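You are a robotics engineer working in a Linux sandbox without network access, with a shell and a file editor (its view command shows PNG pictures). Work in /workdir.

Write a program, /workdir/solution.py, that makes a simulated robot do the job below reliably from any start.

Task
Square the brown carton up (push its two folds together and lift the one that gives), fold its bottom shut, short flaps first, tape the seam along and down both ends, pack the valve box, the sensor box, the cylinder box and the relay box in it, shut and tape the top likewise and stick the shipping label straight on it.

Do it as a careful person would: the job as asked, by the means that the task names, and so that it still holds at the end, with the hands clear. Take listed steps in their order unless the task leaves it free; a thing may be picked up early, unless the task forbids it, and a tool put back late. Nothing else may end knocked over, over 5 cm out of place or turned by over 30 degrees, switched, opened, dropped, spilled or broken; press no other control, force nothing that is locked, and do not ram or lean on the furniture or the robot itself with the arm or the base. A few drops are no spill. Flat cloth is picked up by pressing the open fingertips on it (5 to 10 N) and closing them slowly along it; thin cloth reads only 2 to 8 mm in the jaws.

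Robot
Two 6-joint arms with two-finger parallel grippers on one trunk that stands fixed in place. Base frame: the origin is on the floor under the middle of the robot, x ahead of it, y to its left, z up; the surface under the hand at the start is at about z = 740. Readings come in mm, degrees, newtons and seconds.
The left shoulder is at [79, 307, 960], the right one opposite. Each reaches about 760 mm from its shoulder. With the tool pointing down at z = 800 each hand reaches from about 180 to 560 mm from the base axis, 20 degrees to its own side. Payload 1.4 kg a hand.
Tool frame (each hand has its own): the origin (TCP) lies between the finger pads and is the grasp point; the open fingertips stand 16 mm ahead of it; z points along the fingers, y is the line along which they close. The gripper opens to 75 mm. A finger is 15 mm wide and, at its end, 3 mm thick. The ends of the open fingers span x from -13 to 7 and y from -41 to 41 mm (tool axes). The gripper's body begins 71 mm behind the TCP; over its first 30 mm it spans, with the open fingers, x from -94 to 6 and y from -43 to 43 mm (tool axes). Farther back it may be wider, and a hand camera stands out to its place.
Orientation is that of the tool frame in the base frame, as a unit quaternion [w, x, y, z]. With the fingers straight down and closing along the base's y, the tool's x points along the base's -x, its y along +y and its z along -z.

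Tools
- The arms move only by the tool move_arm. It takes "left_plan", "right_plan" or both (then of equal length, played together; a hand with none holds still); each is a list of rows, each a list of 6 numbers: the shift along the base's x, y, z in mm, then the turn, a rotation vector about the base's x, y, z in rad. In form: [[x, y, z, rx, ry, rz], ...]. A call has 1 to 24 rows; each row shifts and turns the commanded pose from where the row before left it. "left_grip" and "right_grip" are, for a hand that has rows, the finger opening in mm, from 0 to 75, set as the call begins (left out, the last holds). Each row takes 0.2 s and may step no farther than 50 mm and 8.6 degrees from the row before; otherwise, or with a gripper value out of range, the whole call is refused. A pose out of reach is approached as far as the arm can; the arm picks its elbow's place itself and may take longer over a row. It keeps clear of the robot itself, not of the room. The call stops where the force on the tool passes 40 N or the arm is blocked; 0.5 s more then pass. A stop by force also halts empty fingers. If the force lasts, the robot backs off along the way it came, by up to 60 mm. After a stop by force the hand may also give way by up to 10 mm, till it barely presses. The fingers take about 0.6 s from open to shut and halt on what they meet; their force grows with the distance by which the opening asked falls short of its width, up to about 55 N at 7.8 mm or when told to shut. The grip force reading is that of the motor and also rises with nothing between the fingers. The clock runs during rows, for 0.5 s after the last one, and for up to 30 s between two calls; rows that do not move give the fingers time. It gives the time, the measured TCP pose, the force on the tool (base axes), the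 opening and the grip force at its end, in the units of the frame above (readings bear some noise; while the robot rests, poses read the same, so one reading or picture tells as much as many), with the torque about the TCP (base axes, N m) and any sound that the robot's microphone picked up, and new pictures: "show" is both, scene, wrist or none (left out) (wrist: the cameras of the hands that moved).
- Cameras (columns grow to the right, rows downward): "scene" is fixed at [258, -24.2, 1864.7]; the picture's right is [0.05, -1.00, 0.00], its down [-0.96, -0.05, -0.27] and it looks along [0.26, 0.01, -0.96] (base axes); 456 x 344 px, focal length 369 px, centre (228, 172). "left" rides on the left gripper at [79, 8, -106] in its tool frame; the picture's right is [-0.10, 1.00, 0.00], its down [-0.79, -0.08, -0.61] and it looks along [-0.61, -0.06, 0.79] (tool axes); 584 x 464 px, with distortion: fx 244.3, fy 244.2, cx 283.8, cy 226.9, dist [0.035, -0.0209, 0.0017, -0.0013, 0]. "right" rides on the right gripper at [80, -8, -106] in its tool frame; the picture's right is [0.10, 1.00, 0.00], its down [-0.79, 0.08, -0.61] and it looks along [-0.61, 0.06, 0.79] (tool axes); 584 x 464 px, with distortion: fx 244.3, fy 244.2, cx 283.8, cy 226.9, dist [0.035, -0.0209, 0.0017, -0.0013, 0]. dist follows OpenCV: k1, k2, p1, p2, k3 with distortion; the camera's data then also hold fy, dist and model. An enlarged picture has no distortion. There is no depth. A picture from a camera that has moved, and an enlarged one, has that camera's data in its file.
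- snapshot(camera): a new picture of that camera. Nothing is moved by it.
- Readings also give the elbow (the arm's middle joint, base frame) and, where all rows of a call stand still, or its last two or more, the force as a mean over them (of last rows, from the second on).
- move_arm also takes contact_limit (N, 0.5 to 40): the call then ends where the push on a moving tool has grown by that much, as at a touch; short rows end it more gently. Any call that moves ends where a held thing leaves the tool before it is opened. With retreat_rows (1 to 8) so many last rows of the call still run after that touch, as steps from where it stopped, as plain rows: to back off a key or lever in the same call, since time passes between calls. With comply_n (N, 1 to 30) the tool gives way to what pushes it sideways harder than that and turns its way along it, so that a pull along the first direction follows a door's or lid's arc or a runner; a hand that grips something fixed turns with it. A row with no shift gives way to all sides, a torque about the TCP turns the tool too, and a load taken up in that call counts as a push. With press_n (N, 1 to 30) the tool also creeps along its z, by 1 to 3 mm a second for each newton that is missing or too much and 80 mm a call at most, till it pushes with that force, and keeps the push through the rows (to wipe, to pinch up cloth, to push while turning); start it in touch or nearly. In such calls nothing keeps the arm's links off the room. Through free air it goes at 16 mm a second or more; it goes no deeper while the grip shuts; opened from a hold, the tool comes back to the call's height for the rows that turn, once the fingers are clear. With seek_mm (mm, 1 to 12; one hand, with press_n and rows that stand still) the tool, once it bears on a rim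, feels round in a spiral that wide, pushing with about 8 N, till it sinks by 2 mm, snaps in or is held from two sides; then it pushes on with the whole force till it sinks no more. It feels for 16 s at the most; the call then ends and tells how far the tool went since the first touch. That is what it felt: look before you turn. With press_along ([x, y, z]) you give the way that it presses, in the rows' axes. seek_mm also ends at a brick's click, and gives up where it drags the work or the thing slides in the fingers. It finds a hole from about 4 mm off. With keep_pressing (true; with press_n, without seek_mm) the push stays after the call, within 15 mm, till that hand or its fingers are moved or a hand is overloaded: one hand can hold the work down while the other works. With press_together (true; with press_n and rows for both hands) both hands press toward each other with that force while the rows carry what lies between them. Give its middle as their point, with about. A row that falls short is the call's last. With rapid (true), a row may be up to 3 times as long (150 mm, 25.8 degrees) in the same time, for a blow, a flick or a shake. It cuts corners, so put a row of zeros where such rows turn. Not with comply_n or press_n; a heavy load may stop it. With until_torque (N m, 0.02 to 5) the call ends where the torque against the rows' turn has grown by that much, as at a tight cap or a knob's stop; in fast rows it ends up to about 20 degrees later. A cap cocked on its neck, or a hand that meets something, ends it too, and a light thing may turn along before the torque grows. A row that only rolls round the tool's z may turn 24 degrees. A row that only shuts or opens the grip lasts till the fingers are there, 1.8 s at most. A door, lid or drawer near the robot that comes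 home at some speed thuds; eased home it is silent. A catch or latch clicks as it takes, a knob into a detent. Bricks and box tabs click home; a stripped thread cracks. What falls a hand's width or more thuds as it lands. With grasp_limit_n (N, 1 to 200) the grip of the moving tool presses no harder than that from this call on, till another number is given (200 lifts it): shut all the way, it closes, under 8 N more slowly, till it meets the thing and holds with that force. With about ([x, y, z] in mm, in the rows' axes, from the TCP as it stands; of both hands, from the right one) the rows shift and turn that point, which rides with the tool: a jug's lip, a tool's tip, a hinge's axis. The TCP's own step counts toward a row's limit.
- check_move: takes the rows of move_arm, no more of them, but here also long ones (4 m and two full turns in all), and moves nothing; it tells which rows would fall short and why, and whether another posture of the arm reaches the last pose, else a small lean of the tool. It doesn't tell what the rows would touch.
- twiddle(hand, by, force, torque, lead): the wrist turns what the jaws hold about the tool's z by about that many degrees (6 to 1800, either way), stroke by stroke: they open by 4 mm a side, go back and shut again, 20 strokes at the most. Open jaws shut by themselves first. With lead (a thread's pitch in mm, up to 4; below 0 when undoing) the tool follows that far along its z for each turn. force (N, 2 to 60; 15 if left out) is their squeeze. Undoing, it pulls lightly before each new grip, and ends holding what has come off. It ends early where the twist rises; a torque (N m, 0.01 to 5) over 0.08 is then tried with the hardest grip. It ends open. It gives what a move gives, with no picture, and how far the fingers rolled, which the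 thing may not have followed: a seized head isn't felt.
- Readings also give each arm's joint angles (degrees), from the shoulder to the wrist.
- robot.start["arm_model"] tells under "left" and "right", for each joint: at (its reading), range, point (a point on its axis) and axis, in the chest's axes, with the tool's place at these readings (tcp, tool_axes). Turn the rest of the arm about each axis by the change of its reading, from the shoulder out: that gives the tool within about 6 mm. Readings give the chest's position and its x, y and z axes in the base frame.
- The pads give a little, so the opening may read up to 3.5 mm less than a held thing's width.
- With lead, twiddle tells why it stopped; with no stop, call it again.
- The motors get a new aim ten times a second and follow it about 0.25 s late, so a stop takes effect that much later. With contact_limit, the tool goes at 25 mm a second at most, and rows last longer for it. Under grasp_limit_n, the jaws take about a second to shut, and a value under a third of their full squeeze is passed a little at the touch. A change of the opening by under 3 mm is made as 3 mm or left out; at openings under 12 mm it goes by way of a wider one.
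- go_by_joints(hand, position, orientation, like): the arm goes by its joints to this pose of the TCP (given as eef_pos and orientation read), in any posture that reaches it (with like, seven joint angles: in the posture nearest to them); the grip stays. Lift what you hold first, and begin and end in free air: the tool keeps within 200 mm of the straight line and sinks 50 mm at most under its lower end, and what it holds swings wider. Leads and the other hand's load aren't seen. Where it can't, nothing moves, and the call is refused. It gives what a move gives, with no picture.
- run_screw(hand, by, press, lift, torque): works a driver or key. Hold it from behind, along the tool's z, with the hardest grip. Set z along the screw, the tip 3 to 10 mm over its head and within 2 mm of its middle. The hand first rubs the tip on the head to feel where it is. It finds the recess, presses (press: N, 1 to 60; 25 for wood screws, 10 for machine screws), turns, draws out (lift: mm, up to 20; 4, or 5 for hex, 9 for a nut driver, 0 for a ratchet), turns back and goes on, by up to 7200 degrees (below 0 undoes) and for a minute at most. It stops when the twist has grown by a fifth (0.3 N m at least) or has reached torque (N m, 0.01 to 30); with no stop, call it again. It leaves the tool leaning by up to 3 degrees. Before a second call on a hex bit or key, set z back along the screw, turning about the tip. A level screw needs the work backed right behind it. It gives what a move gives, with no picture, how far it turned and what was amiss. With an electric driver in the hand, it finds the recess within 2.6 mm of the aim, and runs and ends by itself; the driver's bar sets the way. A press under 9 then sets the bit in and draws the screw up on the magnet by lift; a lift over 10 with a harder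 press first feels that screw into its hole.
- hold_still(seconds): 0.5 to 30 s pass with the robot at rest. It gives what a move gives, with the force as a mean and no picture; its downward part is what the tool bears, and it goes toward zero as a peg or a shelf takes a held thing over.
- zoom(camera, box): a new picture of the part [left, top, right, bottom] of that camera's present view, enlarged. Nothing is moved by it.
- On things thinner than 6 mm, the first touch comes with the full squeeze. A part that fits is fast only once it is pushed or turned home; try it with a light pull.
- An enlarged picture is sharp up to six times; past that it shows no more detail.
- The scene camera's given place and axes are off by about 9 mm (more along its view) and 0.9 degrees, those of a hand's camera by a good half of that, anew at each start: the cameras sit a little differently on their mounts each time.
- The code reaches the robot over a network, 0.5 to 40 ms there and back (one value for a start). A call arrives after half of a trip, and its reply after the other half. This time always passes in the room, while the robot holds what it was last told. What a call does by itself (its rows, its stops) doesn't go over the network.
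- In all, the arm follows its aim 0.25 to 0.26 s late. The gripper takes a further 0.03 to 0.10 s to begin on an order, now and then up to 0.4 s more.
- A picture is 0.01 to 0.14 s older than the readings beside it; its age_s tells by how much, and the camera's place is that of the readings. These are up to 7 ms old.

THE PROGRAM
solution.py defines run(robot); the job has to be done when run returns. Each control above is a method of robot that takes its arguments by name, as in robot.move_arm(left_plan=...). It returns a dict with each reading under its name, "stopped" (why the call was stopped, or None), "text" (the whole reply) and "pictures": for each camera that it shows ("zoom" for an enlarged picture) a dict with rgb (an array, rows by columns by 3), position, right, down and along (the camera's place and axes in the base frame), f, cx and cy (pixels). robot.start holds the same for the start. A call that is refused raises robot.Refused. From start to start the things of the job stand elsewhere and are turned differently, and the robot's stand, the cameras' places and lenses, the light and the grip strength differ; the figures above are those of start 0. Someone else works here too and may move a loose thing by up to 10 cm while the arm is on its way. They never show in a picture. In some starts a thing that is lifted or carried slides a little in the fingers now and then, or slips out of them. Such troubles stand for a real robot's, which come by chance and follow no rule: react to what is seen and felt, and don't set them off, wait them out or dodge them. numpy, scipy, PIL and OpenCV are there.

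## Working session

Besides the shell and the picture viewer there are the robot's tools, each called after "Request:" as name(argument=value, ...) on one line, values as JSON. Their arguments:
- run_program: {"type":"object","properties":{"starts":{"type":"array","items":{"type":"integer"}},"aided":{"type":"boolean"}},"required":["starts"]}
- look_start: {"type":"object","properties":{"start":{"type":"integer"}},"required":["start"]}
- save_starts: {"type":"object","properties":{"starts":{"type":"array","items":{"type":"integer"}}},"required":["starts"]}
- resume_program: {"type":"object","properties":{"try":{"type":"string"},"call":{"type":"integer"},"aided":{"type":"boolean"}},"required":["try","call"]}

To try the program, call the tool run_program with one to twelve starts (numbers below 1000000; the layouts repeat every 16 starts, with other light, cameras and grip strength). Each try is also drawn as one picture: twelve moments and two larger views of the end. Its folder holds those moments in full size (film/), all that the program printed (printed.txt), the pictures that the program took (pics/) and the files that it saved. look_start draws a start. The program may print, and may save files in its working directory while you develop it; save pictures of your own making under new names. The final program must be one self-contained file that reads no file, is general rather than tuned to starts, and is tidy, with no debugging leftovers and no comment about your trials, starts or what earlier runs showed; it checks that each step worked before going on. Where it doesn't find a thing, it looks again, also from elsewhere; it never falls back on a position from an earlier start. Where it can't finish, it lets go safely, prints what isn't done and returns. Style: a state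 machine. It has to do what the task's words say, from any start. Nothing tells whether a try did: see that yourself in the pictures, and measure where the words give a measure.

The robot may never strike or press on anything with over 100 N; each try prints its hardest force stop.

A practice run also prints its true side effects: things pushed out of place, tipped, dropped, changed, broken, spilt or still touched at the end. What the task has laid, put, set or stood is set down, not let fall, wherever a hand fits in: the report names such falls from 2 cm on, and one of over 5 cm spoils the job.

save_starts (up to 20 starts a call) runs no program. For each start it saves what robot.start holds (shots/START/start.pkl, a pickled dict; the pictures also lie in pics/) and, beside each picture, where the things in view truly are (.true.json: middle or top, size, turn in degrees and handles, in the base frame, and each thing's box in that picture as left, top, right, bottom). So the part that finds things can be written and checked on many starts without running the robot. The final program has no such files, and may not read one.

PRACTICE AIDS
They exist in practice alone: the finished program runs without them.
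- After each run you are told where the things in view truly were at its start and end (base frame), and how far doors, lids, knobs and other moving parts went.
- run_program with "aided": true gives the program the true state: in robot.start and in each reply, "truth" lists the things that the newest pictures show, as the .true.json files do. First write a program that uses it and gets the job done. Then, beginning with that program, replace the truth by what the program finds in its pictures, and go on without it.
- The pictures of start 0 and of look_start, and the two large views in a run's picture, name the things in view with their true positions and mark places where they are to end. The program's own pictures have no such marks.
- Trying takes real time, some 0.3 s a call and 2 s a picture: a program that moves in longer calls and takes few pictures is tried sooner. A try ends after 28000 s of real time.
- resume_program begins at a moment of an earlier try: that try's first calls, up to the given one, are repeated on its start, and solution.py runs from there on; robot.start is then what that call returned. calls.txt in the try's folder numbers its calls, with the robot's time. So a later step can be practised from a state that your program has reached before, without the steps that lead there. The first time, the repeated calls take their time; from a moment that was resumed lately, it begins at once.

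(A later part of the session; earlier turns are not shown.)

```bash
cd /workdir && cat src/e_strokes.py
```

```text
from d_room import *
# ---------------------------------------------------------------- strokes
# Most are given in a work frame: x along the carton to its left end, y toward the robot, z up.

ALONG, NEAR = AHEAD, LEFTWARD
END = HALF_LENGTH + BOARD
FLOOR = 2.5 * BOARD - 2 * HALF_HEIGHT
SHUT = {"left": 0, "right": 0}


def choices(*axes):
    """Every mix of the axes' values, led by a cost that grows with the place of each value in its axis."""
    return [(3.0 * sum(k for k, _ in mix), *(value for _, value in mix)) for mix in itertools.product(*map(enumerate, axes))]


def in_step(moments):
    return {hand: [moment[hand] for moment in moments] for hand in moments[0]}


def piece(ways, first, last=None):
    return {hand: way[first:last] for hand, way in ways.items()}


def pointing(lean, azimuth):
    """The direction that leans from straight down toward that azimuth."""
    return toward(-UP, toward(ALONG, NEAR, azimuth), lean)


def touching(p, into, z, x, newtons=0.0):
    """The shut fingertips pressing at p on a face."""
    R = frame(ZERO, z, x)[:3, :3]
    bulge = 8.5 * abs(R[:, 0] @ into) + 3 * abs(R[:, 1] @ into)
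    return Push(pose(p - bulge * into, R) @ pose(vec(1.5, 0, 0) - TIP), newtons * into)


def looking(hand, T):
    return Stroke("look from elsewhere", T, choices(), lambda: {hand: [pose()]}, {hand: 75})


# ---- taking, setting down and dragging; a grip is the tool's pose in the thing's frame

def grips(thing):
    leans = choices(thing.holds(), (0, 15, -15, 28, -28, 40, -38, 48))
    return [(cost, frame(hold, toward(-UP, -x, lean), x=x)) for cost, hold, lean in leans for x in (AHEAD, -AHEAD)]


def taking(thing, offers, spare=26.0):
    """Down on a thing with one of the (cost, hand, grip) offered; if the jaws come askew, they turn it as they shut."""
    def make(hand, grip, skew, cant):
        T = turned(grip, rad(vec(cant, 0, skew)), grip[:3, 3])
        return {hand: [shifted(T, 45 * UP - 20 * T[:3, 2]), shifted(T, 25 * UP), T, shifted(T, 45 * UP)]}
    options = [(cost + 0.5 * abs(skew) + 1.5 * abs(cant), hand, grip, skew, cant)
               for cost, hand, grip in offers for skew in (0, 8, -8, 16, -16, 24, -24) for cant in (0, 12, -12)]
    return Stroke(f"take the {thing.name}", thing.T, options, make, dict.fromkeys(SIDE, min(thing.width + spare, 75)), touch=(thing.name, "table"))


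def setting_down(thing, hand, grip, spots):
    def make(spot):
        return {hand: [shifted(spot @ grip, 45 * UP), shifted(spot @ grip, -2 * UP), shifted(spot @ grip, 55 * UP)]}
    return Stroke(f"set the {thing.name} down", pose(), spots, make, {hand: thing.width + 18}, ("table",), (thing.name,))


def dragging(tool, moves, newtons, drag):
    """Fingers that come down, press, and take along through these moves what lies under them."""
    way = [move @ tool for move in moves]
    pulls = [drag * level(b[:3, 3] - a[:3, 3] + 1e-3) for a, b in zip([tool] + way, way)]
    return ([shifted(tool, 35 * UP), tool, Push(tool, -newtons * UP)] + [Push(T, pull - newtons * UP) for T, pull in zip(way, pulls)]
            + [Push(way[-1], -newtons * UP), way[-1], shifted(way[-1], 45 * UP)])


def sliding(carton, goal):
    """Two fingers can turn the flat carton only while it moves, so they go in loops where the straight way is too short."""
    loops = max(round((8 * deg(norm(turn_between(carton.T, goal))) - norm(goal[:3, 3] - carton.p)) / 100 + 0.3), 0)
    moves = [shifted(blend(carton.T, goal, t), bool(loops) * 17 * min(1, 6 * (1 - t)) * toward(AHEAD, LEFTWARD, 360 * loops * t)) @ inv(carton.T)
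             for t in fractions(4 + 8 * loops)]

    def make(hand, offset, lean, azimuth):
        x = toward(AHEAD, LEFTWARD, azimuth)
        return {hand: dragging(touching(apply(carton.T, vec(offset, 6, 0)), -UP, toward(-UP, -x, lean), x).pose, moves, 8, 4)}
    options = [(*o, azimuth) for o in choices(("right", "left"), (0, 40), (0, 15, -15, 28)) for azimuth in range(0, 360, 30)]
    return Stroke("slide the flat carton", pose(), options, make, dict.fromkeys(SIDE, 75), touch=("carton", "table"))


# ---- squaring up, standing and turning the carton

BESIDE, OVERBENT = 14.0, 134.0
AT_GOAL, LETTING_BACK = -7, -4  # the moments of squaring with which its last two parts begin


def on_fold(hand, p, lean, away, force=ZERO):
    """The foremost corner of the shut fingertips at p, facing the other hand."""
    inward = -SIDE[hand] * ALONG
    corner = vec(7, -3 * SIDE[hand], 16)
    T = frame(p, rx(-rad(away)) @ toward(-UP, inward, lean), x=rx(-rad(away)) @ (NEAR + 0.2 * inward))
    return Push(T @ pose(-corner), force, corner)


def squaring(carton, goal):
    """Down beside the folds, against them and round to square; then along to the goal and far past square, since it springs back.

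    Until the right wall is steep, a fingertip would slide down it, so the side of the finger bears on its upper edge.
    """
    drift = inv(carton.fold()) @ goal

    def make(left_lean, left_away, right_lean, right_away):
        def moment(degrees, newtons, out=0.0, up=0.0):
            lifted = np.interp(degrees, (70, 95), (0, 1))
            leans = np.interp(degrees, (95, 130), (left_lean, 62)), np.interp(degrees, (10, 82, 112, 135, 160), (0, right_lean, 45, 45, 20))
            left = vec(15 * lifted * np.tan(rad(degrees - 90)), 0, BOARD + 15 * lifted)
            edge = vec(-2 * HALF_LENGTH - BOARD * np.sin(rad(degrees)), 0, BOARD) + 2 * HALF_WIDTH * toward(-ALONG, UP, degrees)
            right = edge + np.interp(degrees, (16, 70), (4, 14)) * toward(-UP, ALONG, min(leans[1], 90 - degrees))
            force = newtons * unit(left - right)
            down = 5 * (1 - lifted) if newtons else 0
            return {"left": on_fold("left", left + vec(out, 0, up), leans[0], left_away, vec(-force[0], 0, -down)),
                    "right": on_fold("right", right + vec(-out, 0, up), leans[1], right_away, force)}
        first = max(carton.squareness, 2)
        arc = [m for m in ((3, 23), (6, 28), (10, 26), (16, 18), (25, 11), (40, 6), (58, 4), (70, 4), (82, 4), (95, 4)) if m[0] > first]
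        here = in_step([moment(*m) for m in ((first, 0, BESIDE, 30), (first, 0, BESIDE), (first, 4), *arc)])
        there = in_step([moment(*m) for m in ((100, 4), (116, 4), (OVERBENT, 6), (116, 1), (100, 0), (90, 0, 20), (90, 0, 35, 30))])
        return {h: here[h] + placed(drift, there[h]) for h in SIDE}
    options = choices((38, 28), (12, 26, 38), (4, 12), (8, 22))
    return Stroke("square the carton", carton.fold(), options, make, SHUT, ("table",), ("carton",))


def standing(carton, spot):
    """The left hand pinches the uppermost bottom flap and stands the carton on its top flaps."""
    def make(dip, skew, along):
        a = carton.angles[0]
        edge = HALF_WIDTH * vec(-np.cos(a), np.sin(a), 0) + vec(along, BOARD + 1, 18 - HINGE["back"] - FLAP)
        pinch = frame(edge, toward(UP, -AHEAD, skew), x=AHEAD + UP)
        dipped = turned(pinch, rad(dip) * AHEAD, edge)
        flight = carton.flight(spot)[1:]
        return {"left": [carton.T @ shifted(dipped, -50 * rx(rad(dip)) @ UP), carton.T @ dipped,
                         *(T @ pinch for T in flight), flight[-1] @ shifted(pinch, -30 * UP - 35 * pinch[:3, 2])]}
    options = choices((5, 0, 10, 15), (45, 55, 35, 62), (15, 35))
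    return Stroke("stand the carton up", pose(), options, make, {"left": 44}, ignore=("carton",))


def carrying(carton, spot, roll):
    """Both hands press on the end walls and take the carton to the spot, rolling it on by that many quarters."""
    middle = pose(carton.p, rz(carton.yaw))
    moves = [T @ inv(carton.T) @ middle for T in carton.flight(spot, roll)]

    def way(hand, near, lean, slope):
        inward = -SIDE[hand] * ALONG
        corner = vec(-11 if hand == "left" else 7, 0, 16)
        T = frame(near * NEAR - END * inward, toward(inward, toward(-NEAR, -UP, slope), lean), x=-SIDE[hand] * inward) @ pose(-corner)
        off, press = shifted(T, -24 * inward), Push(T, 7 * inward, corner)
        spin = np.linspace(0, rad(36) * roll * (hand == "right"), len(moves))
        frames = [move @ pose(R=rx(-angle)) for move, angle in zip(moves, spin)]
        return placed(middle, [off, T, press]) + [placed(W, [press])[0] for W in frames] + placed(frames[-1], [T, off])

    def make(near, *aims):
        return {"left": way("left", near, *aims[:2]), "right": way("right", near, *aims[2:])}
    options = choices((0,) if roll else (0, 25, 45), (28, 35, 39), (45, 60, 30), (52, 60, 68, 75), (30, 15, 45))
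    return Stroke("carry the carton", pose(), options, make, {"left": 50, "right": 0}, ignore=("carton",))


# ---- flaps

LEAD = 16.0  # by how many degrees the finger's goal runs ahead of the flap; steps are (that angle, the push)
YIELDING = (48, 60, 85), (1, 0.85, 0.72)  # a crease resists less once it has broken
HARDEST_FINISH = {SHORT: 6.5, LONG: 11.0}  # past shut, a push on a short flap draws the carton off the hand that backs it
TO_THE_FLAP = [(-22, 0), (-3, 0)]
FOLDING = [(30, 6), (60, 6), (90, 6)]
OFF_THE_FLAP = [(80, 0), (55, 0), (35, 0), (22, 0, 22)]


def hinge_of(pair, hand):
    """The middle of the hinge on that hand's side, and the way out from there."""
    out, half = (SIDE[hand] * ALONG, HALF_LENGTH) if pair == SHORT else (-SIDE[hand] * NEAR, HALF_WIDTH)
    return (half + BOARD / 2) * out + (HINGE[pair[0]] - HALF_HEIGHT) * UP, out


def folding(carton, pair, hands, steps=TO_THE_FLAP + FOLDING + OFF_THE_FLAP):
    """These hands fold the flaps on their sides in turn, while the other hand backs the carton: as high as it can, lest that tip."""
    def make(left_lean, azimuth, right_lean, turn):
        def aims(degrees):
            if pair == LONG:
                return {"left": (pointing(left_lean, azimuth), ALONG), "right": (pointing(right_lean, -70), toward(ALONG, NEAR, turn))}
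            steeper = 0.14 * max(degrees, 0)
            return {"left": (pointing(left_lean - steeper, azimuth), -toward(ALONG, NEAR, azimuth)),
                    "right": (pointing(right_lean - steeper, 0) - turn * NEAR, NEAR)}

        def on_card(hand, degrees, lever, away=0.0):
            hinge, out = hinge_of(pair, hand)
            face = toward(out, UP, degrees)
            slant = -22 * ALONG * ((pair, hand) == (LONG, "left"))  # this finger lies along the card, and touches behind its tip
            return touching(hinge + slant + lever * toward(UP, -out, degrees) + (BOARD / 2 + away) * face, -face, *aims(degrees)[hand]).pose

        def moment(hand, degrees, newtons, clear=0.0):
            other, out, high = OTHER[hand], hinge_of(pair, hand)[1], (pair, hand) == (LONG, "left")
            force = -newtons * toward(out, UP, degrees - (np.interp(degrees, (46, 60, 85), (11, -2, 6)) if high else 6))
            back = (min(degrees, newtons), 40) if high else (0, -12, max(-3 - degrees, clear))
            return {hand: Push(on_card(hand, degrees, np.interp(degrees, (30, 80), (65, 56)) + clear), force),
                    other: Push(on_card(other, *back), max(force @ (0.3 * UP - out), 0) * out)}
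        return in_step([moment(hand, *step) for hand in hands for step in steps])
    options = (choices((55, 62, 48), (180, 190, 170), (45, 37, 31), (0.5, 0.35, 0.7, 0.9)) if pair == SHORT
               else choices((52, 44), (171, 160, 178, 150), (40, 48, 32), (110, 130, 90)))
    folded = tuple(f"carton {carton.wall_at(pair, hand)}" for hand in hands)
    others = [("card", T, half) for name, T, half in carton.blocks() if not name.startswith(folded)]
    return Stroke("fold the flaps", carton.lid(), options, make, SHUT, ("card",), ("carton",), blocks=others)


def creasing(carton, wall, goal=None):
    """Down over a folded short flap and its wall with open jaws, out to the wall, along with the carton to its goal and up again."""
    drift = pose() if goal is None else inv(carton.lid()) @ goal.lid()

    def make(lean, across):
        way = [fingertips(vec(s * SIDE[wall], across, z), pointing(lean, -90), x=NEAR) for s, z in ((100, 48), (100, 0), (103, -42), (109, -42))]
        return {"right": way + placed(drift, [*way[:0:-1], shifted(way[0], -12 * UP)])}
    return Stroke("crease a short flap", carton.lid(), choices((0, 8, 16), (32, 24)), make, {"right": 66}, ignore=("carton",))


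def holding_shut(carton):
    """The left hand's open fingers shut both long flaps and hold them."""
    def make(lean):
        return {"left": [touching(vec(62, 0, z), -UP, pointing(lean, 180), ALONG, newtons) for z, newtons in ((72, 0), (32, 6), (0, 16))]}
    return Stroke("hold the flaps shut", carton.lid(), choices((45, 53, 37)), make, {"left": 60}, ignore=("carton",))


# ---- tape: moments are (along, height, the handle's slope, push along, push up) of the roller's axis

BY_WALL = END + ROLLER_RADIUS
UP_AND_OVER = [(-BY_WALL - 25, -58, 95), (-BY_WALL, -58, 95, 5, 0), (-BY_WALL, -14, 95, 5, 0), (-BY_WALL, 2, 93, 2.5, 1), (-END - 6, 26, 90),
               (-END + 17, 26, 90), (-END + 17, ROLLER_RADIUS, 90, 0.5, -2), (-END + 20, ROLLER_RADIUS, 90, 0.5, -7)]
TO_THE_MIDDLE = [(along, ROLLER_RADIUS, slope, 0, -7) for along, slope in ((-70, 88), (-42, 86), (-18, 85))]
LEAN_FORWARD = [(along, ROLLER_RADIUS, 36, 0, -7) for along in (0, 25)]
ON_TO_THE_END = [(along, ROLLER_RADIUS, 36, 0, -7) for along in (32, 60, 88, 103)]
OVER_THE_EDGE = [(END - 6, ROLLER_RADIUS, 36), (BY_WALL, 13, 36), (BY_WALL + 7, 8, 36), (BY_WALL + 7, -5, 36)]
DOWN_THE_END = [(BY_WALL, -8, 36, -3, -1), (BY_WALL, -12, 36, -6, -1), (BY_WALL, -66, 36, -6, 0)]
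CUT = [(BY_WALL, -65, 58, -4.5, 0)]
AWAY = [(BY_WALL + 10, -63, 58), (BY_WALL + 45, -50, 55)]
OFF = [(BY_WALL + 70, 45, 50)]
GUN_SHAPE = Gun().balls()


def taping_grips(gun):
    return [(cost, "right", frame(gun.holds()[0], toward(-UP, AHEAD, lean), x=AHEAD)) for cost, lean in choices((15, 25))]


def taping(carton, grasp, moments):
    """The roller along the seam; grasp is the gun in the tool frame."""
    def gun_at(s, z, slope, along=0.0, up=0.0):
        gun = frame(vec(s, 0, z), NEAR, x=-toward(ALONG, UP, slope)) @ pose(-ROLLER)
        return Push(gun @ inv(grasp), vec(along, 0, up), apply(grasp, ROLLER))

    def make():
        return {"right": [gun_at(*moment) for moment in moments]}
    return Stroke("tape the seam", carton.lid(), choices(), make, {}, ignore=("carton", "tape gun"), load=moved_balls(grasp, GUN_SHAPE))


def steadying(carton, grasp):
    """The left hand bears on the far flap while the gun goes down the end."""
    def make(along, lean, azimuth, roll):
        z = pointing(lean, azimuth)
        tool = touching(vec(along, -56, 0), -UP, z, rot(rad(roll) * z) @ UP).pose
        return {"left": [shifted(tool, 30 * UP), tool, Push(tool, vec(3, 0, -18))]}
    options = choices((40, 55, 70, 85), (62, 50, 70), (130, 140), (25, 5, 45))
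    gun = taping(carton, grasp, ON_TO_THE_END + OVER_THE_EDGE + DOWN_THE_END + CUT + AWAY).swept()
    return Stroke("steady the carton", carton.lid(), options, make, {"left": 30}, ignore=("carton",), rest=(gun,))


def viewing_end(carton, hand):
    """This hand hangs beside the end wall on its side, with its camera facing that wall."""
    def make(lean, near, turn, height):
        return {hand: [frame(vec(SIDE[hand] * (END + 80), near, height), pointing(lean, -90), x=toward(SIDE[hand] * ALONG, NEAR, turn))]}
    return Stroke("look at an end", carton.lid(), choices((20, 0, 35), (60, 20, 100), (38, 55, 20), (-15, 15)), make, {hand: 75})


# ---- packing

class Berth(NamedTuple):
    """Where a box goes in the lid's frame: it comes down at the first place across and is slid through the others."""
    along: float
    across: tuple
    floor: float = FLOOR


# The hand cannot reach the floor by the near wall, so the sensor box shoves the valve box there.
BERTHS = {"valve box": Berth(0, (12, 19)), "sensor box": Berth(0, (-42, 9, -48)),
          "cylinder box": Berth(-15, (-3,)), "relay box": Berth(0, (-40, -47), FLOOR + BOXES["sensor box"][3])}
HAND_FITS = -6.0  # where the TCP lies along the carton when the hand and its camera are midway between the short flaps


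def packing_grips(box):
    grip = frame(box.hold(HAND_FITS - BERTHS[box.name].along), -UP, x=AHEAD)
    return [(0, "right", pose(R=rz(turn)) @ grip) for turn in (0, np.pi)]


def reaching_in(across):
    """The way to point at that place on the floor, with the palm clear of the far wall and the wrist of the far flap."""
    return pointing(np.interp(across, (-48, -20, 19), (15, 8, 5)), -90)


def packing(carton, box):
    berth, middle = BERTHS[box.name], box.grasp[:3, 3]
    along = np.clip(berth.along - middle[0], HAND_FITS - 4, HAND_FITS + 4)

    def at(across, lift):
        z = reaching_in(across)
        return frame(vec(along, across, berth.floor + box.half[2] - box.half[1] * z[1] + lift), z, x=ALONG) @ pose(-middle[2] * UP)

    def make(lean):
        over, inside = (frame(vec(along, across, z), pointing(lean + 4, -90), x=ALONG) for across, z in ((0, FLAP + 45), (berth.across[0] / 2, 10)))
        down = at(berth.across[-1], 1)
        return {"right": [over, inside, at(berth.across[0], 38), *(at(across, 8) for across in berth.across), down, down @ pose(-35 * UP), inside, over]}
    return Stroke(f"pack the {box.name}", carton.lid(), choices((0, 8)), make, {}, ignore=("carton", "table", *BOXES))


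def in_the_sweep(box, wall):
    """How far a packed box reaches into the way that this wall's short flap takes when it is creased."""
    T = box.stowed
    depth = HINGE[wall] - HALF_HEIGHT - T[2, 3] - box.half[2]
    free = HALF_LENGTH - np.sqrt(max(FLAP ** 2 - depth ** 2, 0))
    return SIDE[wall] * T[0, 3] + np.abs(T[0, :3]) @ box.half - free


def nudging(carton, box, distance):
    """Shut fingers reach in between the short flaps and drag a packed box along."""
    T = box.stowed

    def make():
        tool = fingertips(vec(4 - distance / 2, T[1, 3], T[2, 3] + box.half[2]), pointing(T[1, 3] / 4, 90), x=ALONG)
        way = dragging(tool, [pose(t * distance * ALONG) for t in (0.2, 1)], 6, 2)
        clear = pose((tool[2, 3] - FLAP) * UP)
        return {"right": [way[0] @ clear, *way, way[-1] @ clear]}
    return Stroke(f"shift the {box.name}", carton.lid(), choices(), make, {"right": 0}, ignore=("carton",))


# ---- label

LABEL_PLACE = pose(vec(0, 41, 0), rz(np.pi))
LABEL_PINCH = vec(15 - LABEL[0], 0, 0)


def label_grip(dip, skew, roll):
    return frame(LABEL_PINCH, toward(toward(AHEAD, LEFTWARD, skew), -UP, dip), y=roll * UP) @ pose(vec(3, 0, 0) - TIP)


def peeling(feeder, carton):
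    """Jaws over and under the label's free end, then up and away; the last pose only shows that it can be laid."""
    label = feeder.T @ feeder.offered()

    def make(dip, skew, roll):
        T = label_grip(dip, skew, roll)
        back = -level(T[:3, 2])
        laid = inv(label) @ carton.lid() @ LABEL_PLACE @ shifted(T, 30 * UP)
        return {"left": [shifted(T, 42 * back), T, shifted(T, 5 * back + 15 * UP), shifted(T, 25 * back + 70 * UP), laid]}
    options = choices((15, 20, 10, 25), (0, -15, -30, 15, -45, 30, -55), (1, -1))
    return Stroke("peel the label", label, options, make, {"left": 30}, touch=("feeder",))


def dab(along, height, aim, newtons=0):
    lean, azimuth, roll = aim
    return touching(vec(along, LABEL_PLACE[1, 3], height), -UP, pointing(lean, azimuth), toward(ALONG, NEAR, roll), newtons)


def labelling(carton, label):
    """The left hand lays the label, the right one presses its far end and the left slides out."""
    droop = Rotation.align_vectors([UP], [label.T[:3, 2]])[0].as_rotvec()
    laid = LABEL_PLACE @ inv(turned(label.T, droop, apply(label.T, LABEL_PINCH))) @ label.T @ inv(label.grasp)

    def make(*aim):
        left = [shifted(laid, vec(s, 0, z)) for s, z in ((-3, 55), (-3, 30), (0, 7), (0, 7), (0, 7), (30, 9))]
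        return {"left": left, "right": [dab(s, z, aim) for s, z in ((-115, 45), (-100, 40), (-32, 25), (-32, 0))] + [dab(-32, 0, aim, 7)] * 2}
    return Stroke("lay the label", carton.lid(), choices((25, 35, 15), (-60, -30, -90), (135, 90, 180)), make, {"right": 0}, ignore=("carton",))


def dabbing(carton, aim):
    """The right hand's way from there, pressing the rest of the label down."""
    dabs = [dab(s, z, aim, newtons) for s in (-5, 20, 42) for z, newtons in ((15, 0), (0, 0), (0, 7), (15, 0))]
    return placed(carton.lid(), [dab(-32, 15, aim), *dabs, dab(30, 50, aim)])
```

```bash
cd /workdir && cat harness.py ed.py far.py lg ctx build.py; ls runs | tail -15; ls
```

```text
"""dev harness: logging, recording, resuming"""
import sys,os,pickle,time,glob,traceback,io; sys.path[:0]=['/workdir/src','/workdir']
import g_job as J
from g_job import *
from truth import *
import facts
_log=None
def log(*a,**k):
    global _log
    _log=_log or open('log.txt','a',buffering=1); print(*a,file=_log)
STD=('taken','time','left_','right_','chest','left joints allow','right joints allow','stops so far')
class Spy:
    def __init__(s,robot):
        s.r=robot; s.start=robot.start; s.Refused=robot.Refused; s.n=0; s.truth={}; s.ever={}; s.job=None; s.npic=0; s.rec=open('rec.pkl','wb'); s.take(robot.start)
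    def take(s,r):
        if r.get('truth'): s.truth={t['name']:t for t in r['truth']}; s.ever.update(s.truth); s.since={**getattr(s,'since',{}),**s.truth}
    def __getattr__(s,name):
        if name.startswith('__') or name=='since': raise AttributeError(name)
        f=getattr(s.r,name)
        def g(**k):
            r=f(**k); s.n+=1
            if name not in ('zoom','snapshot'): s.since={}
            s.take(r)
            ex=[l for l in r['text'].split('\n') if not l.startswith(STD) and 'times; it has' not in l and l.strip()]
            if ex: log(f'   [{s.n}] !{name}:',' | '.join(ex))
            for c,p in (r.get('pictures') or {}).items():
                s.npic+=1; s.dump('pic',dict(call=name,args=k,key=c,pic={**p,'rgb':cv2.imencode('.png',p['rgb'])[1].tobytes()}))
            return r
        return g
    def dump(s,kind,d): pickle.dump((kind,s.n,d),s.rec); s.rec.flush()
class LogArms(Arms):
    def play(s,paths,*a,**k):
        try: Arms.play(s,paths,*a,**k)
        finally:
            f=sys._getframe(1)
            while f.f_code.co_name in('move','drive','travel','go','roll','steer'): f=f.f_back
            w=s.robot.job.world; c=true_carton(s.robot.truth,w.carton) if s.robot.truth else None; t=say(c); same=t==getattr(s,'_t','?'); s._t=t
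            x=''
            if w.gun.hand and c and 'red tape gun' in s.robot.truth and 'right' in paths:
                g=w.gun.at(s.now('right')@w.gun.grasp); L=inv(c.lid()); x=f' roller goal{apply(inv(w.carton.lid())@s.aim("right")@w.gun.grasp,ROLLER).round()} true{apply(L@true_thing(s.robot.truth,g).T,ROLLER).round()}'
            if f.f_code.co_name=='push':
                v=f.f_back.f_locals; x=' N%.1f got%.0f lever%.0f'%(v['newtons'],*s.robot.job.on_flap(v['pair'],v['hand']))
            log(f'   [{s.robot.n}] {f.f_code.co_name} t{s.reply["time"]:.0f}',*[f"{h[0].upper()} lag{s.lag(h).round()} F{s.exerted(h,s.goal[h].at).round()} g{s.opening(h)}" for h in paths],x,'' if same else '| '+t)
class P(pickle.Pickler):
    def persistent_id(s,o): return 'robot' if isinstance(o,Spy) else None
    def reducer_override(s,o):
        if isinstance(o,View): return (object.__new__,(View,),{**{k:v for k,v in vars(o).items() if k not in('rgb','maps','light','blank')},'light':Shape(o.light.shape)})
        return NotImplemented
class Shape:
    def __init__(s,shape): s.shape=shape
def freeze(o): b=io.BytesIO(); P(b).dump((o,dict(BASE))); return b.getvalue()
def thaw(b,robot):
    u=pickle.Unpickler(io.BytesIO(b)); u.persistent_load=lambda i:robot; o,base=u.load(); BASE.update(base); upgrade(o); return o
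def records(f):
    with open(f,'rb') as h:
        while True:
            try: yield pickle.load(h)
            except Exception: return
def watch(E):
    look=E.look
    def logged(s,things,hands=(),*a,**k):
        R=s.robot; things=list(things); t0=time.process_time(); R.dump('look',dict(job=freeze(R.job),things=[t.name for t in things],hands=list(hands),a=a,k=k,state=R.job.state.__name__))
        out=look(s,things,hands,*a,**k); R.dump('seen',dict(truth=R.since,reply={k:v for k,v in s.arms.reply.items() if k!='pictures'}))
        log(f'   [{R.n}] look',''.join(h[0] for h in hands),f'cpu{time.process_time()-t0:.1f}',*[f'{t.name} {say(t)}'+(' MISSING' if t in out else '')+(f' err {wrong(t,true_thing(R.since,t))}' if R.since and t.T is not None else '')+' %d/%d;'%s.tally.get(t.name,(0,0)) for t in things])
        return out
    E.look=logged
    fit,search=E.fit,E.search
    def fit2(s,*a,**k):
        out=fit(s,*a,**k)
        if out and not k: log('      refuted',*[t.name+' %d/%d'%s.tally[t.name] for t in out])
        return out
    def search2(s,t,*a):
        out=search(s,t,*a); log(f'      search {t.name} {s.score:.2f} {say(t) if out else None}'); return out
    E.fit,E.search=fit2,search2
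    fp=E.find_packed
    def fp2(s,b):
        out=fp(s,b); t=s.robot.truth.get(b.name); log(f'      packed {b.name} {out} {b.stowed[:3,3].round()}',t and f"true {apply(inv(s.world.carton.lid()),t['centre']).round()} y{wrap(t['yaw']-deg(s.world.carton.yaw),180):.0f} tilt{t['tilt']}"); return out
    E.find_packed=fp2
    sh=E.bare
    def sh2(s,c,p):
        out=sh(s,c,p); log(f'      tape {c}',','.join(f'{x:.0f}' for x in (100*s.score).filled(-1))); return out
    E.bare=sh2
    rc=E.reconsider
    def rc2(s,t,*a):
        was=say(t); g=s.agreement[t]; rc(s,t,*a); log(f'      reconsider {t.name} {g:.2f}', 'same' if say(t)==was else f'{was} -> {say(t)}',getattr(t,'half',''))
    E.reconsider=rc2
def upgrade(j):
    for t in j.world.things+[j.world.board]: t.perch=getattr(t,'perch',0.)
    if not hasattr(j,'taken_with'):
        j.taken_with={t:t.grasp for t in j.world.things}; j.carton.taped=frozenset([-1] if 'bottom taped' in j.done else [])
        for t in j.world.things: t.dropped=t.borrowed=False; t.home=None
        j.gun.home=j.gun_home; j.packed=list(j.world.boxes) if 'boxes packed' in j.done else j.packed
        for b in j.packed: b.T=None
class Stop(Exception): pass
def frozen(run,call,kind='state',robot=None):
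    d=[d for k,n,d in records(glob.glob(f'/workdir/runs/{run}/rec.pkl')[0]) if k==kind and n<=call][-1]; return thaw(d['job'],robot)
def stepwise(job,say,rows=2):
    """from now on plays a few rows at a time and logs say()"""
    A=job.arms
    def play(s,paths,*a,**k):
        n=max(map(len,paths.values()))
        if k.get('rapid'): return Arms.play(s,paths,*a,**k)
        for i in range(0,n,rows): Arms.play(s,{h:p[i:i+rows] or p[-1:] for h,p in paths.items()},*a,**k); log(f'   [{s.robot.n}]',say())
    LogArms.play=play
def play(robot,resume=None,until=None,mishaps=99,then=None,first=None):
    """resume=(try, call); until=(state name, end)"""
    R=Spy(robot); E=J.Eyes; watch(E); t0=time.time()
    def said(*a): log('!!',*a); print(*a)
    J.print=said
    def wrap_state(name,f):
        def g(s):
            R.dump('state',dict(job=freeze(s),state=name)); log(f'== [{R.n}] {name} t{s.arms.reply["time"]:.0f} wall{time.time()-t0:.0f} pics{R.npic}')
            if until in((name,s.end),name) or sum(s.mishaps.values())-m0>=mishaps: raise Stop
            return f(s)
        g.__name__=name; return g
    import inspect,re
    for name in set(re.findall(r'self\.(\w+)(?![\w(.\[])',''.join(l for l in inspect.getsourcelines(Job)[0] if ' return ' in l),re.M))|{'survey','turn_over'}:
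        if callable(getattr(Job,name,None)): setattr(Job,name,wrap_state(name,getattr(Job,name)))
    if resume:
        d=[d for kind,n,d in records(glob.glob(f'/workdir/runs/{resume[0]}*/rec.pkl')[0]) if kind=='state' and n==resume[1]][0]
        job=thaw(d['job'],R); R.n=resume[1]; upgrade(job)
    else:
        arms,world=LogArms(R),World(); job=Job(arms,world,E(R,arms,world))
    R.job=job; m0=sum(job.mishaps.values())
    try:
        if first: first(job)
        job.run()
    except Stop:
        if then: then(job)
    except Exception: log(traceback.format_exc()); print('CRASH')
    log(f'== [{R.n}] end t{job.arms.reply["time"]:.0f} wall{time.time()-t0:.0f} pics{R.npic}')
def trace(job,state,rows=2):
    """stepwise log of the fingertips in the true carton's frame for the slow moves"""
    A=job.arms; w=job.world
    def tell():
        R=A.robot; R.snapshot(camera='scene'); c=true_carton(R.truth,w.carton)
        if not c: return '?'
        L=inv(c.lid()); B=inv(w.carton.lid()); r=B[:3,:3]
        return ' '.join(f'{h[0].upper()} at{apply(L,A.tip(h)).round()} lag{(r@A.lag(h)).round()} F{(r@A.exerted(h)).round()}' for h in SIDE)+f' C{apply(B,c.lid()[:3,3]).round()} '+say(c).split(') ')[1]
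    stepwise(job,tell,rows)
def ends(job,name):
    """enlarged pictures of the carton's ends from the hands' cameras, and from above"""
    A=job.arms; R=A.robot; c=job.carton; ims=[]
    for h in SIDE:
        v=job.eyes.hand_view(h); job.eyes.place([v]); p,d=v.project(apply(c.lid(),vec(SIDE[h]*END,0,-50))); r=100*v.f[0]/d
        try: ims.append(R.zoom(camera=h,box=[int(x) for x in np.clip([p[0]-1.25*r,p[1]-r,p[0]+1.25*r,p[1]+r],0,[584,464]*2)])['pictures']['zoom']['rgb'])
        except Exception as e: log('zoom',h,p,e)
    p,d=job.eyes.overview.project(c.p); ims.append(R.zoom(camera='scene',box=[int(x) for x in (p[0]-80,p[1]-60,p[0]+80,p[1]+60)])['pictures']['zoom']['rgb'])
    cv2.imwrite(name+'.png',np.hstack([cv2.resize(i,(400,310),interpolation=cv2.INTER_AREA) for i in ims])[...,::-1])
def at(run,state,nth=0):
    import re
    n=int(re.findall(r'== \[(\d+)\] %s '%state,open(f'/workdir/runs/{run}/log.txt').read())[nth]); return frozen(run,n)
"""helpers for editing the sources"""
import re,glob
def _f(n): return glob.glob(f'/workdir/src/{n}_*.py')[0] if len(n)==1 else n
def rep(n,a,b):
    f=_f(n); s=open(f).read(); assert s.count(a)==1,(s.count(a),a); open(f,'w').write(s.replace(a,b))
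def fun(n,new,name=None,after=None):
    """replace (or add after another) a function / method / class"""
    f=_f(n); s=open(f).read(); new=new.strip('\n')
    name=name or re.search(r'(?:def|class) (\w+)',new).group(1); key=after or name
    ind=re.match(' *',new).group(0) if new else ' *'
    ms=list(re.finditer(rf'^({ind})(?:def|class) {key}\b.*\n',s,re.M)); assert len(ms)==1,(key,len(ms)); m=ms[0]; ind=m.group(1)
    e=m.end()+re.match(rf'(?:\n*{ind} +\S.*\n)*',s[m.end():]).end(); gap='\n' if ind else '\n\n'
    s=s[:e]+gap+new+'\n'+s[e:] if after else (s[:m.start()]+new+'\n'+s[e:] if new else s[:m.start()-len(gap)]+s[e:])
    open(f,'w').write(s)
"""far.py run-prefix...: the far long flap's pushes as N/got/true/lever"""
import re,glob,sys
for f in sorted(g for a in sys.argv[1:] for g in glob.glob(f'runs/{a}*/log.txt')):
    for sec in open(f).read().split('== ['):
        if '] fold_long_flaps ' in sec.split('\n')[0]:
            out=[]; tr='0'
            for l in sec.split('\n'):
                m=re.search(r'push t\d+ L.* N([\d.]+) got(\d+) lever(\d+)',l)
                if m:
                    t=re.search(r' bb(\d+)' if 'roll0' not in l and 'roll-0' not in l and 'roll1 ' not in l and 'roll-1 ' not in l else r' ft(\d+)',l); tr=t[1] if t else tr
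                    out.append(f'{float(m[1]):.0f}/{m[2]}/{tr}/{m[3]}')
            if out: print(f[5:16],sec.split(']')[0],len(out),*out[-7:])
#!/bin/bash
# lg run [from-call to-call]: compact log
awk -v a=${2:-0} -v b=${3:-99999} '{ if (match($0,/\[[0-9]+\] /)) n=substr($0,RSTART+1,RLENGTH-3)+0; if (n>=a && n<=b) print }' /workdir/runs/$1/log.txt | sed 's/  */ /g; s/\[ /[/g; s/\. / /g; s/\.\]/]/g; s/ \]/]/g; s/-0\([] ]\)/0\1/g'
#!/bin/bash
# ctx run [before after nth]: the log round a mishap
n=$(./lg $1 | grep -n '^!!\|Traceback' | sed -n "${4:-1}p" | cut -d: -f1); ./lg $1 | sed -n "$((n-${2:-10}>0?n-${2:-10}:1)),$((n+${3:-2}))p" | cut -c1-${W:-190}
"""joins the sources into one file: build.py [name]"""
import glob,re,sys
parts=[re.sub(r'^from [a-z]_\w+ import \*\n','',open(f).read()).strip('\n') for f in sorted(glob.glob('/workdir/src/?_*.py'))]
s='\n\n\n'.join(parts)+'\n'
s=re.sub(r'^ +self\.(tally|score) = .*\n','',s,flags=re.M)
s,n=re.subn(r'    def exerted\(.*\n(?:        .*\n)+\n','',s); assert n==1
open('/workdir/'+(sys.argv[1] if len(sys.argv)>1 else 'solution.py'),'w').write(s); compile(s,'s','exec'); print(s.count('\n'),'lines')
086_start15
086_start4
086_start6
086_start7
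087_start0
087_start10
087_start15
087_start2
087_start3
087_start4
087_start5
087_start7
087_start8
087_start9
088_start4
__pycache__
build.py
ctx
data.py
dry.out
dry.py
e1.py
ed.py
facts.py
far.py
final.py
harness.py
lay.py
laymap.py
layouts.pkl
lg
log.txt
mont.py
o2.txt
old
ortho.py
pics
pv.py
py
rect.py
recview.py
regress.py
replay.py
runs
shape.py
shots
show.sh
solution.py
src
src_079
src_084
src_bak_059
start0
stub.py
surveytest.py
t.py
t1.py
t2.py
t3.py
tapes.py
topview.py
truth.py
v
viz.py
why.py
```

```bash
cd /workdir && ./py far.py 085 | head -24; echo; ./py far.py 087
```

```text
085_start13 133 8 4/21/16/61 5/25/19/60 6/28/20/60 7/33/24/60 8/43/37/60 9/68/69/77 8/113/28/78
085_start13 172 10 4/52/55/63 5/60/62/62 6/64/66/59 7/69/71/59 8/76/78/57 9/88/90/60 9/89/90/62
085_start14 104 10 6/30/20/60 7/32/21/59 8/42/33/61 9/53/47/60 10/67/66/63 10/88/90/62 9/90/90/64
085_start15 115 11 7/31/21/60 8/41/31/62 9/52/45/61 10/66/63/58 10/83/83/57 10/92/91/60 10/92/91/62
085_start4/ 139 10 6/25/18/67 7/32/24/67 8/45/39/68 9/68/67/67 8/85/87/62 8/88/91/60 8/90/91/61
085_start6/ 135 10 6/26/20/61 7/30/24/62 8/43/40/62 9/55/54/61 9/77/80/64 9/88/91/62 9/89/91/60
085_start7/ 141 10 6/30/21/62 7/33/23/62 8/44/35/63 9/55/50/63 9/75/75/67 9/91/91/65 9/91/91/64

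087_start0/ 126 13 8/56/46/51 9/56/51/47 11/62/54/45 12/70/61/40 13/73/64/36 14/75/65/32 14/37/35/32
087_start0/ 169 10 4/50/53/60 5/53/58/58 6/60/64/57 7/65/69/56 8/74/77/57 9/87/91/56 9/87/91/60
087_start0/ 486 12 8/43/36/61 9/48/42/59 10/61/58/57 10/71/68/51 11/82/81/47 11/91/90/45 12/92/90/44
087_start10 120 11 7/32/24/63 8/46/41/62 9/51/46/53 10/55/53/51 11/70/70/51 11/90/91/64 10/90/91/60
087_start10 474 11 8/31/22/58 8/43/36/59 9/53/50/57 10/65/64/54 10/78/77/50 10/92/90/48 10/92/90/47
087_start15 116 12 9/45/38/62 9/50/41/52 10/48/44/46 12/54/52/46 12/78/80/57 12/90/91/63 12/92/91/61
087_start2/ 103 13 10/49/40/59 10/60/55/50 10/61/55/42 12/62/55/39 13/72/68/43 14/91/91/62 14/93/91/62
087_start3/ 145 11 7/30/21/61 8/44/38/63 9/52/49/54 10/56/54/50 11/66/67/50 11/88/91/65 11/90/91/64
087_start3/ 431 11 8/31/23/58 8/39/32/60 9/55/51/58 9/64/62/52 10/76/77/46 10/87/87/44 11/92/90/44
087_start4/ 121 11 7/35/28/67 8/45/40/67 9/50/46/55 10/59/55/55 10/72/71/54 11/90/90/59 10/91/91/58
087_start5/ 106 11 7/31/21/62 8/41/34/62 9/45/38/60 10/57/54/56 11/71/70/51 11/89/91/61 11/90/91/57
087_start5/ 433 11 8/32/25/60 8/44/38/61 9/58/56/57 9/69/68/53 10/82/84/48 10/89/91/46 10/89/91/45
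087_start7/ 109 12 8/42/36/59 9/45/39/54 10/50/45/53 11/59/55/52 12/77/77/53 12/91/91/60 12/92/91/58
087_start8/ 132 11 8/31/22/57 8/42/36/58 9/46/43/55 10/51/47/54 11/65/64/54 12/89/91/66 11/90/91/62
087_start9/ 128 13 9/53/47/51 10/57/52/45 11/57/53/44 12/63/60/43 13/82/84/57 13/90/91/61 13/75/80/64
087_start9/ 160 9 2/56/60/56 3/63/66/56 4/71/74/53 5/75/78/53 6/82/85/51 7/87/90/52 7/88/90/53
087_start9/ 469 11 8/30/26/60 8/41/38/58 9/47/46/57 10/59/60/54 10/80/80/51 10/89/90/46 10/90/90/44
```

```bash
cd /workdir && cat src/a_geometry.py | head -120
```

```text
import contextlib
import copy
import functools
import itertools
from collections import Counter
from typing import Callable, NamedTuple

import cv2
import numpy as np
from scipy import ndimage
from scipy.linalg import block_diag
from scipy.spatial import ConvexHull
from scipy.spatial.transform import Rotation

# ---------------------------------------------------------------- geometry (mm, base frame)

rad, deg, norm = np.radians, np.degrees, np.linalg.norm
ZERO = np.zeros(3)
AHEAD, LEFTWARD, UP = np.eye(3)
TABLE = 740.0


class Trouble(Exception):
    """A step did not work."""


def require(condition, complaint):
    if not condition:
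        raise Trouble(complaint)


def vec(*a):
    return np.array(a, float)


def unit(v):
    return np.asarray(v, float) / norm(v)


def level(v):
    return unit(vec(v[0], v[1], 0))


def cross(a, b):
    return vec(a[1] * b[2] - a[2] * b[1], a[2] * b[0] - a[0] * b[2], a[0] * b[1] - a[1] * b[0])


def wrap(angle, period=2 * np.pi):
    return (angle + period / 2) % period - period / 2


def heading(v):
    return np.arctan2(v[1], v[0])


def toward(a, b, degrees):
    """The direction a, turned by that many degrees toward b, which stands square to it."""
    return np.cos(rad(degrees)) * a + np.sin(rad(degrees)) * b


def rot(turn):
    return cv2.Rodrigues(np.asarray(turn, float))[0]


def rx(a):
    c, s = np.cos(a), np.sin(a)
    return np.array([[1, 0, 0], [0, c, -s], [0, s, c]])


def ry(a):
    c, s = np.cos(a), np.sin(a)
    return np.array([[c, 0, s], [0, 1, 0], [-s, 0, c]])


def rz(a):
    c, s = np.cos(a), np.sin(a)
    return np.array([[c, -s, 0], [s, c, 0], [0, 0, 1]])


def pose(p=ZERO, R=None):
    T = np.eye(4)
    T[:3, 3] = p
    if R is not None:
        T[:3, :3] = R
    return T


def frame(p, z, x=None, y=None):
    """The pose at p with that z, and its x (or y) as near as can be to the one given."""
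    z = unit(z)
    x = cross(y, z) if x is None else x
    x = unit(x - z * (x @ z))
    return pose(p, np.column_stack([x, cross(z, x), z]))


def inv(T):
    return pose(-T[:3, :3].T @ T[:3, 3], T[:3, :3].T)


def apply(T, p):
    return np.asarray(p, float) @ T[:3, :3].T + T[:3, 3]


def shifted(T, d):
    return pose(T[:3, 3] + d, T[:3, :3])


def turned(T, turn, about):
    return pose(about, rot(turn)) @ pose(-about) @ T


def turn_between(A, B):
    return Rotation.from_matrix(B[:3, :3] @ A[:3, :3].T).as_rotvec()


def blend(A, B, t):
    return pose(A[:3, 3] + t * (B[:3, 3] - A[:3, 3]), rot(t * turn_between(A, B)) @ A[:3, :3])


def span(A, B, mm, degrees):
```

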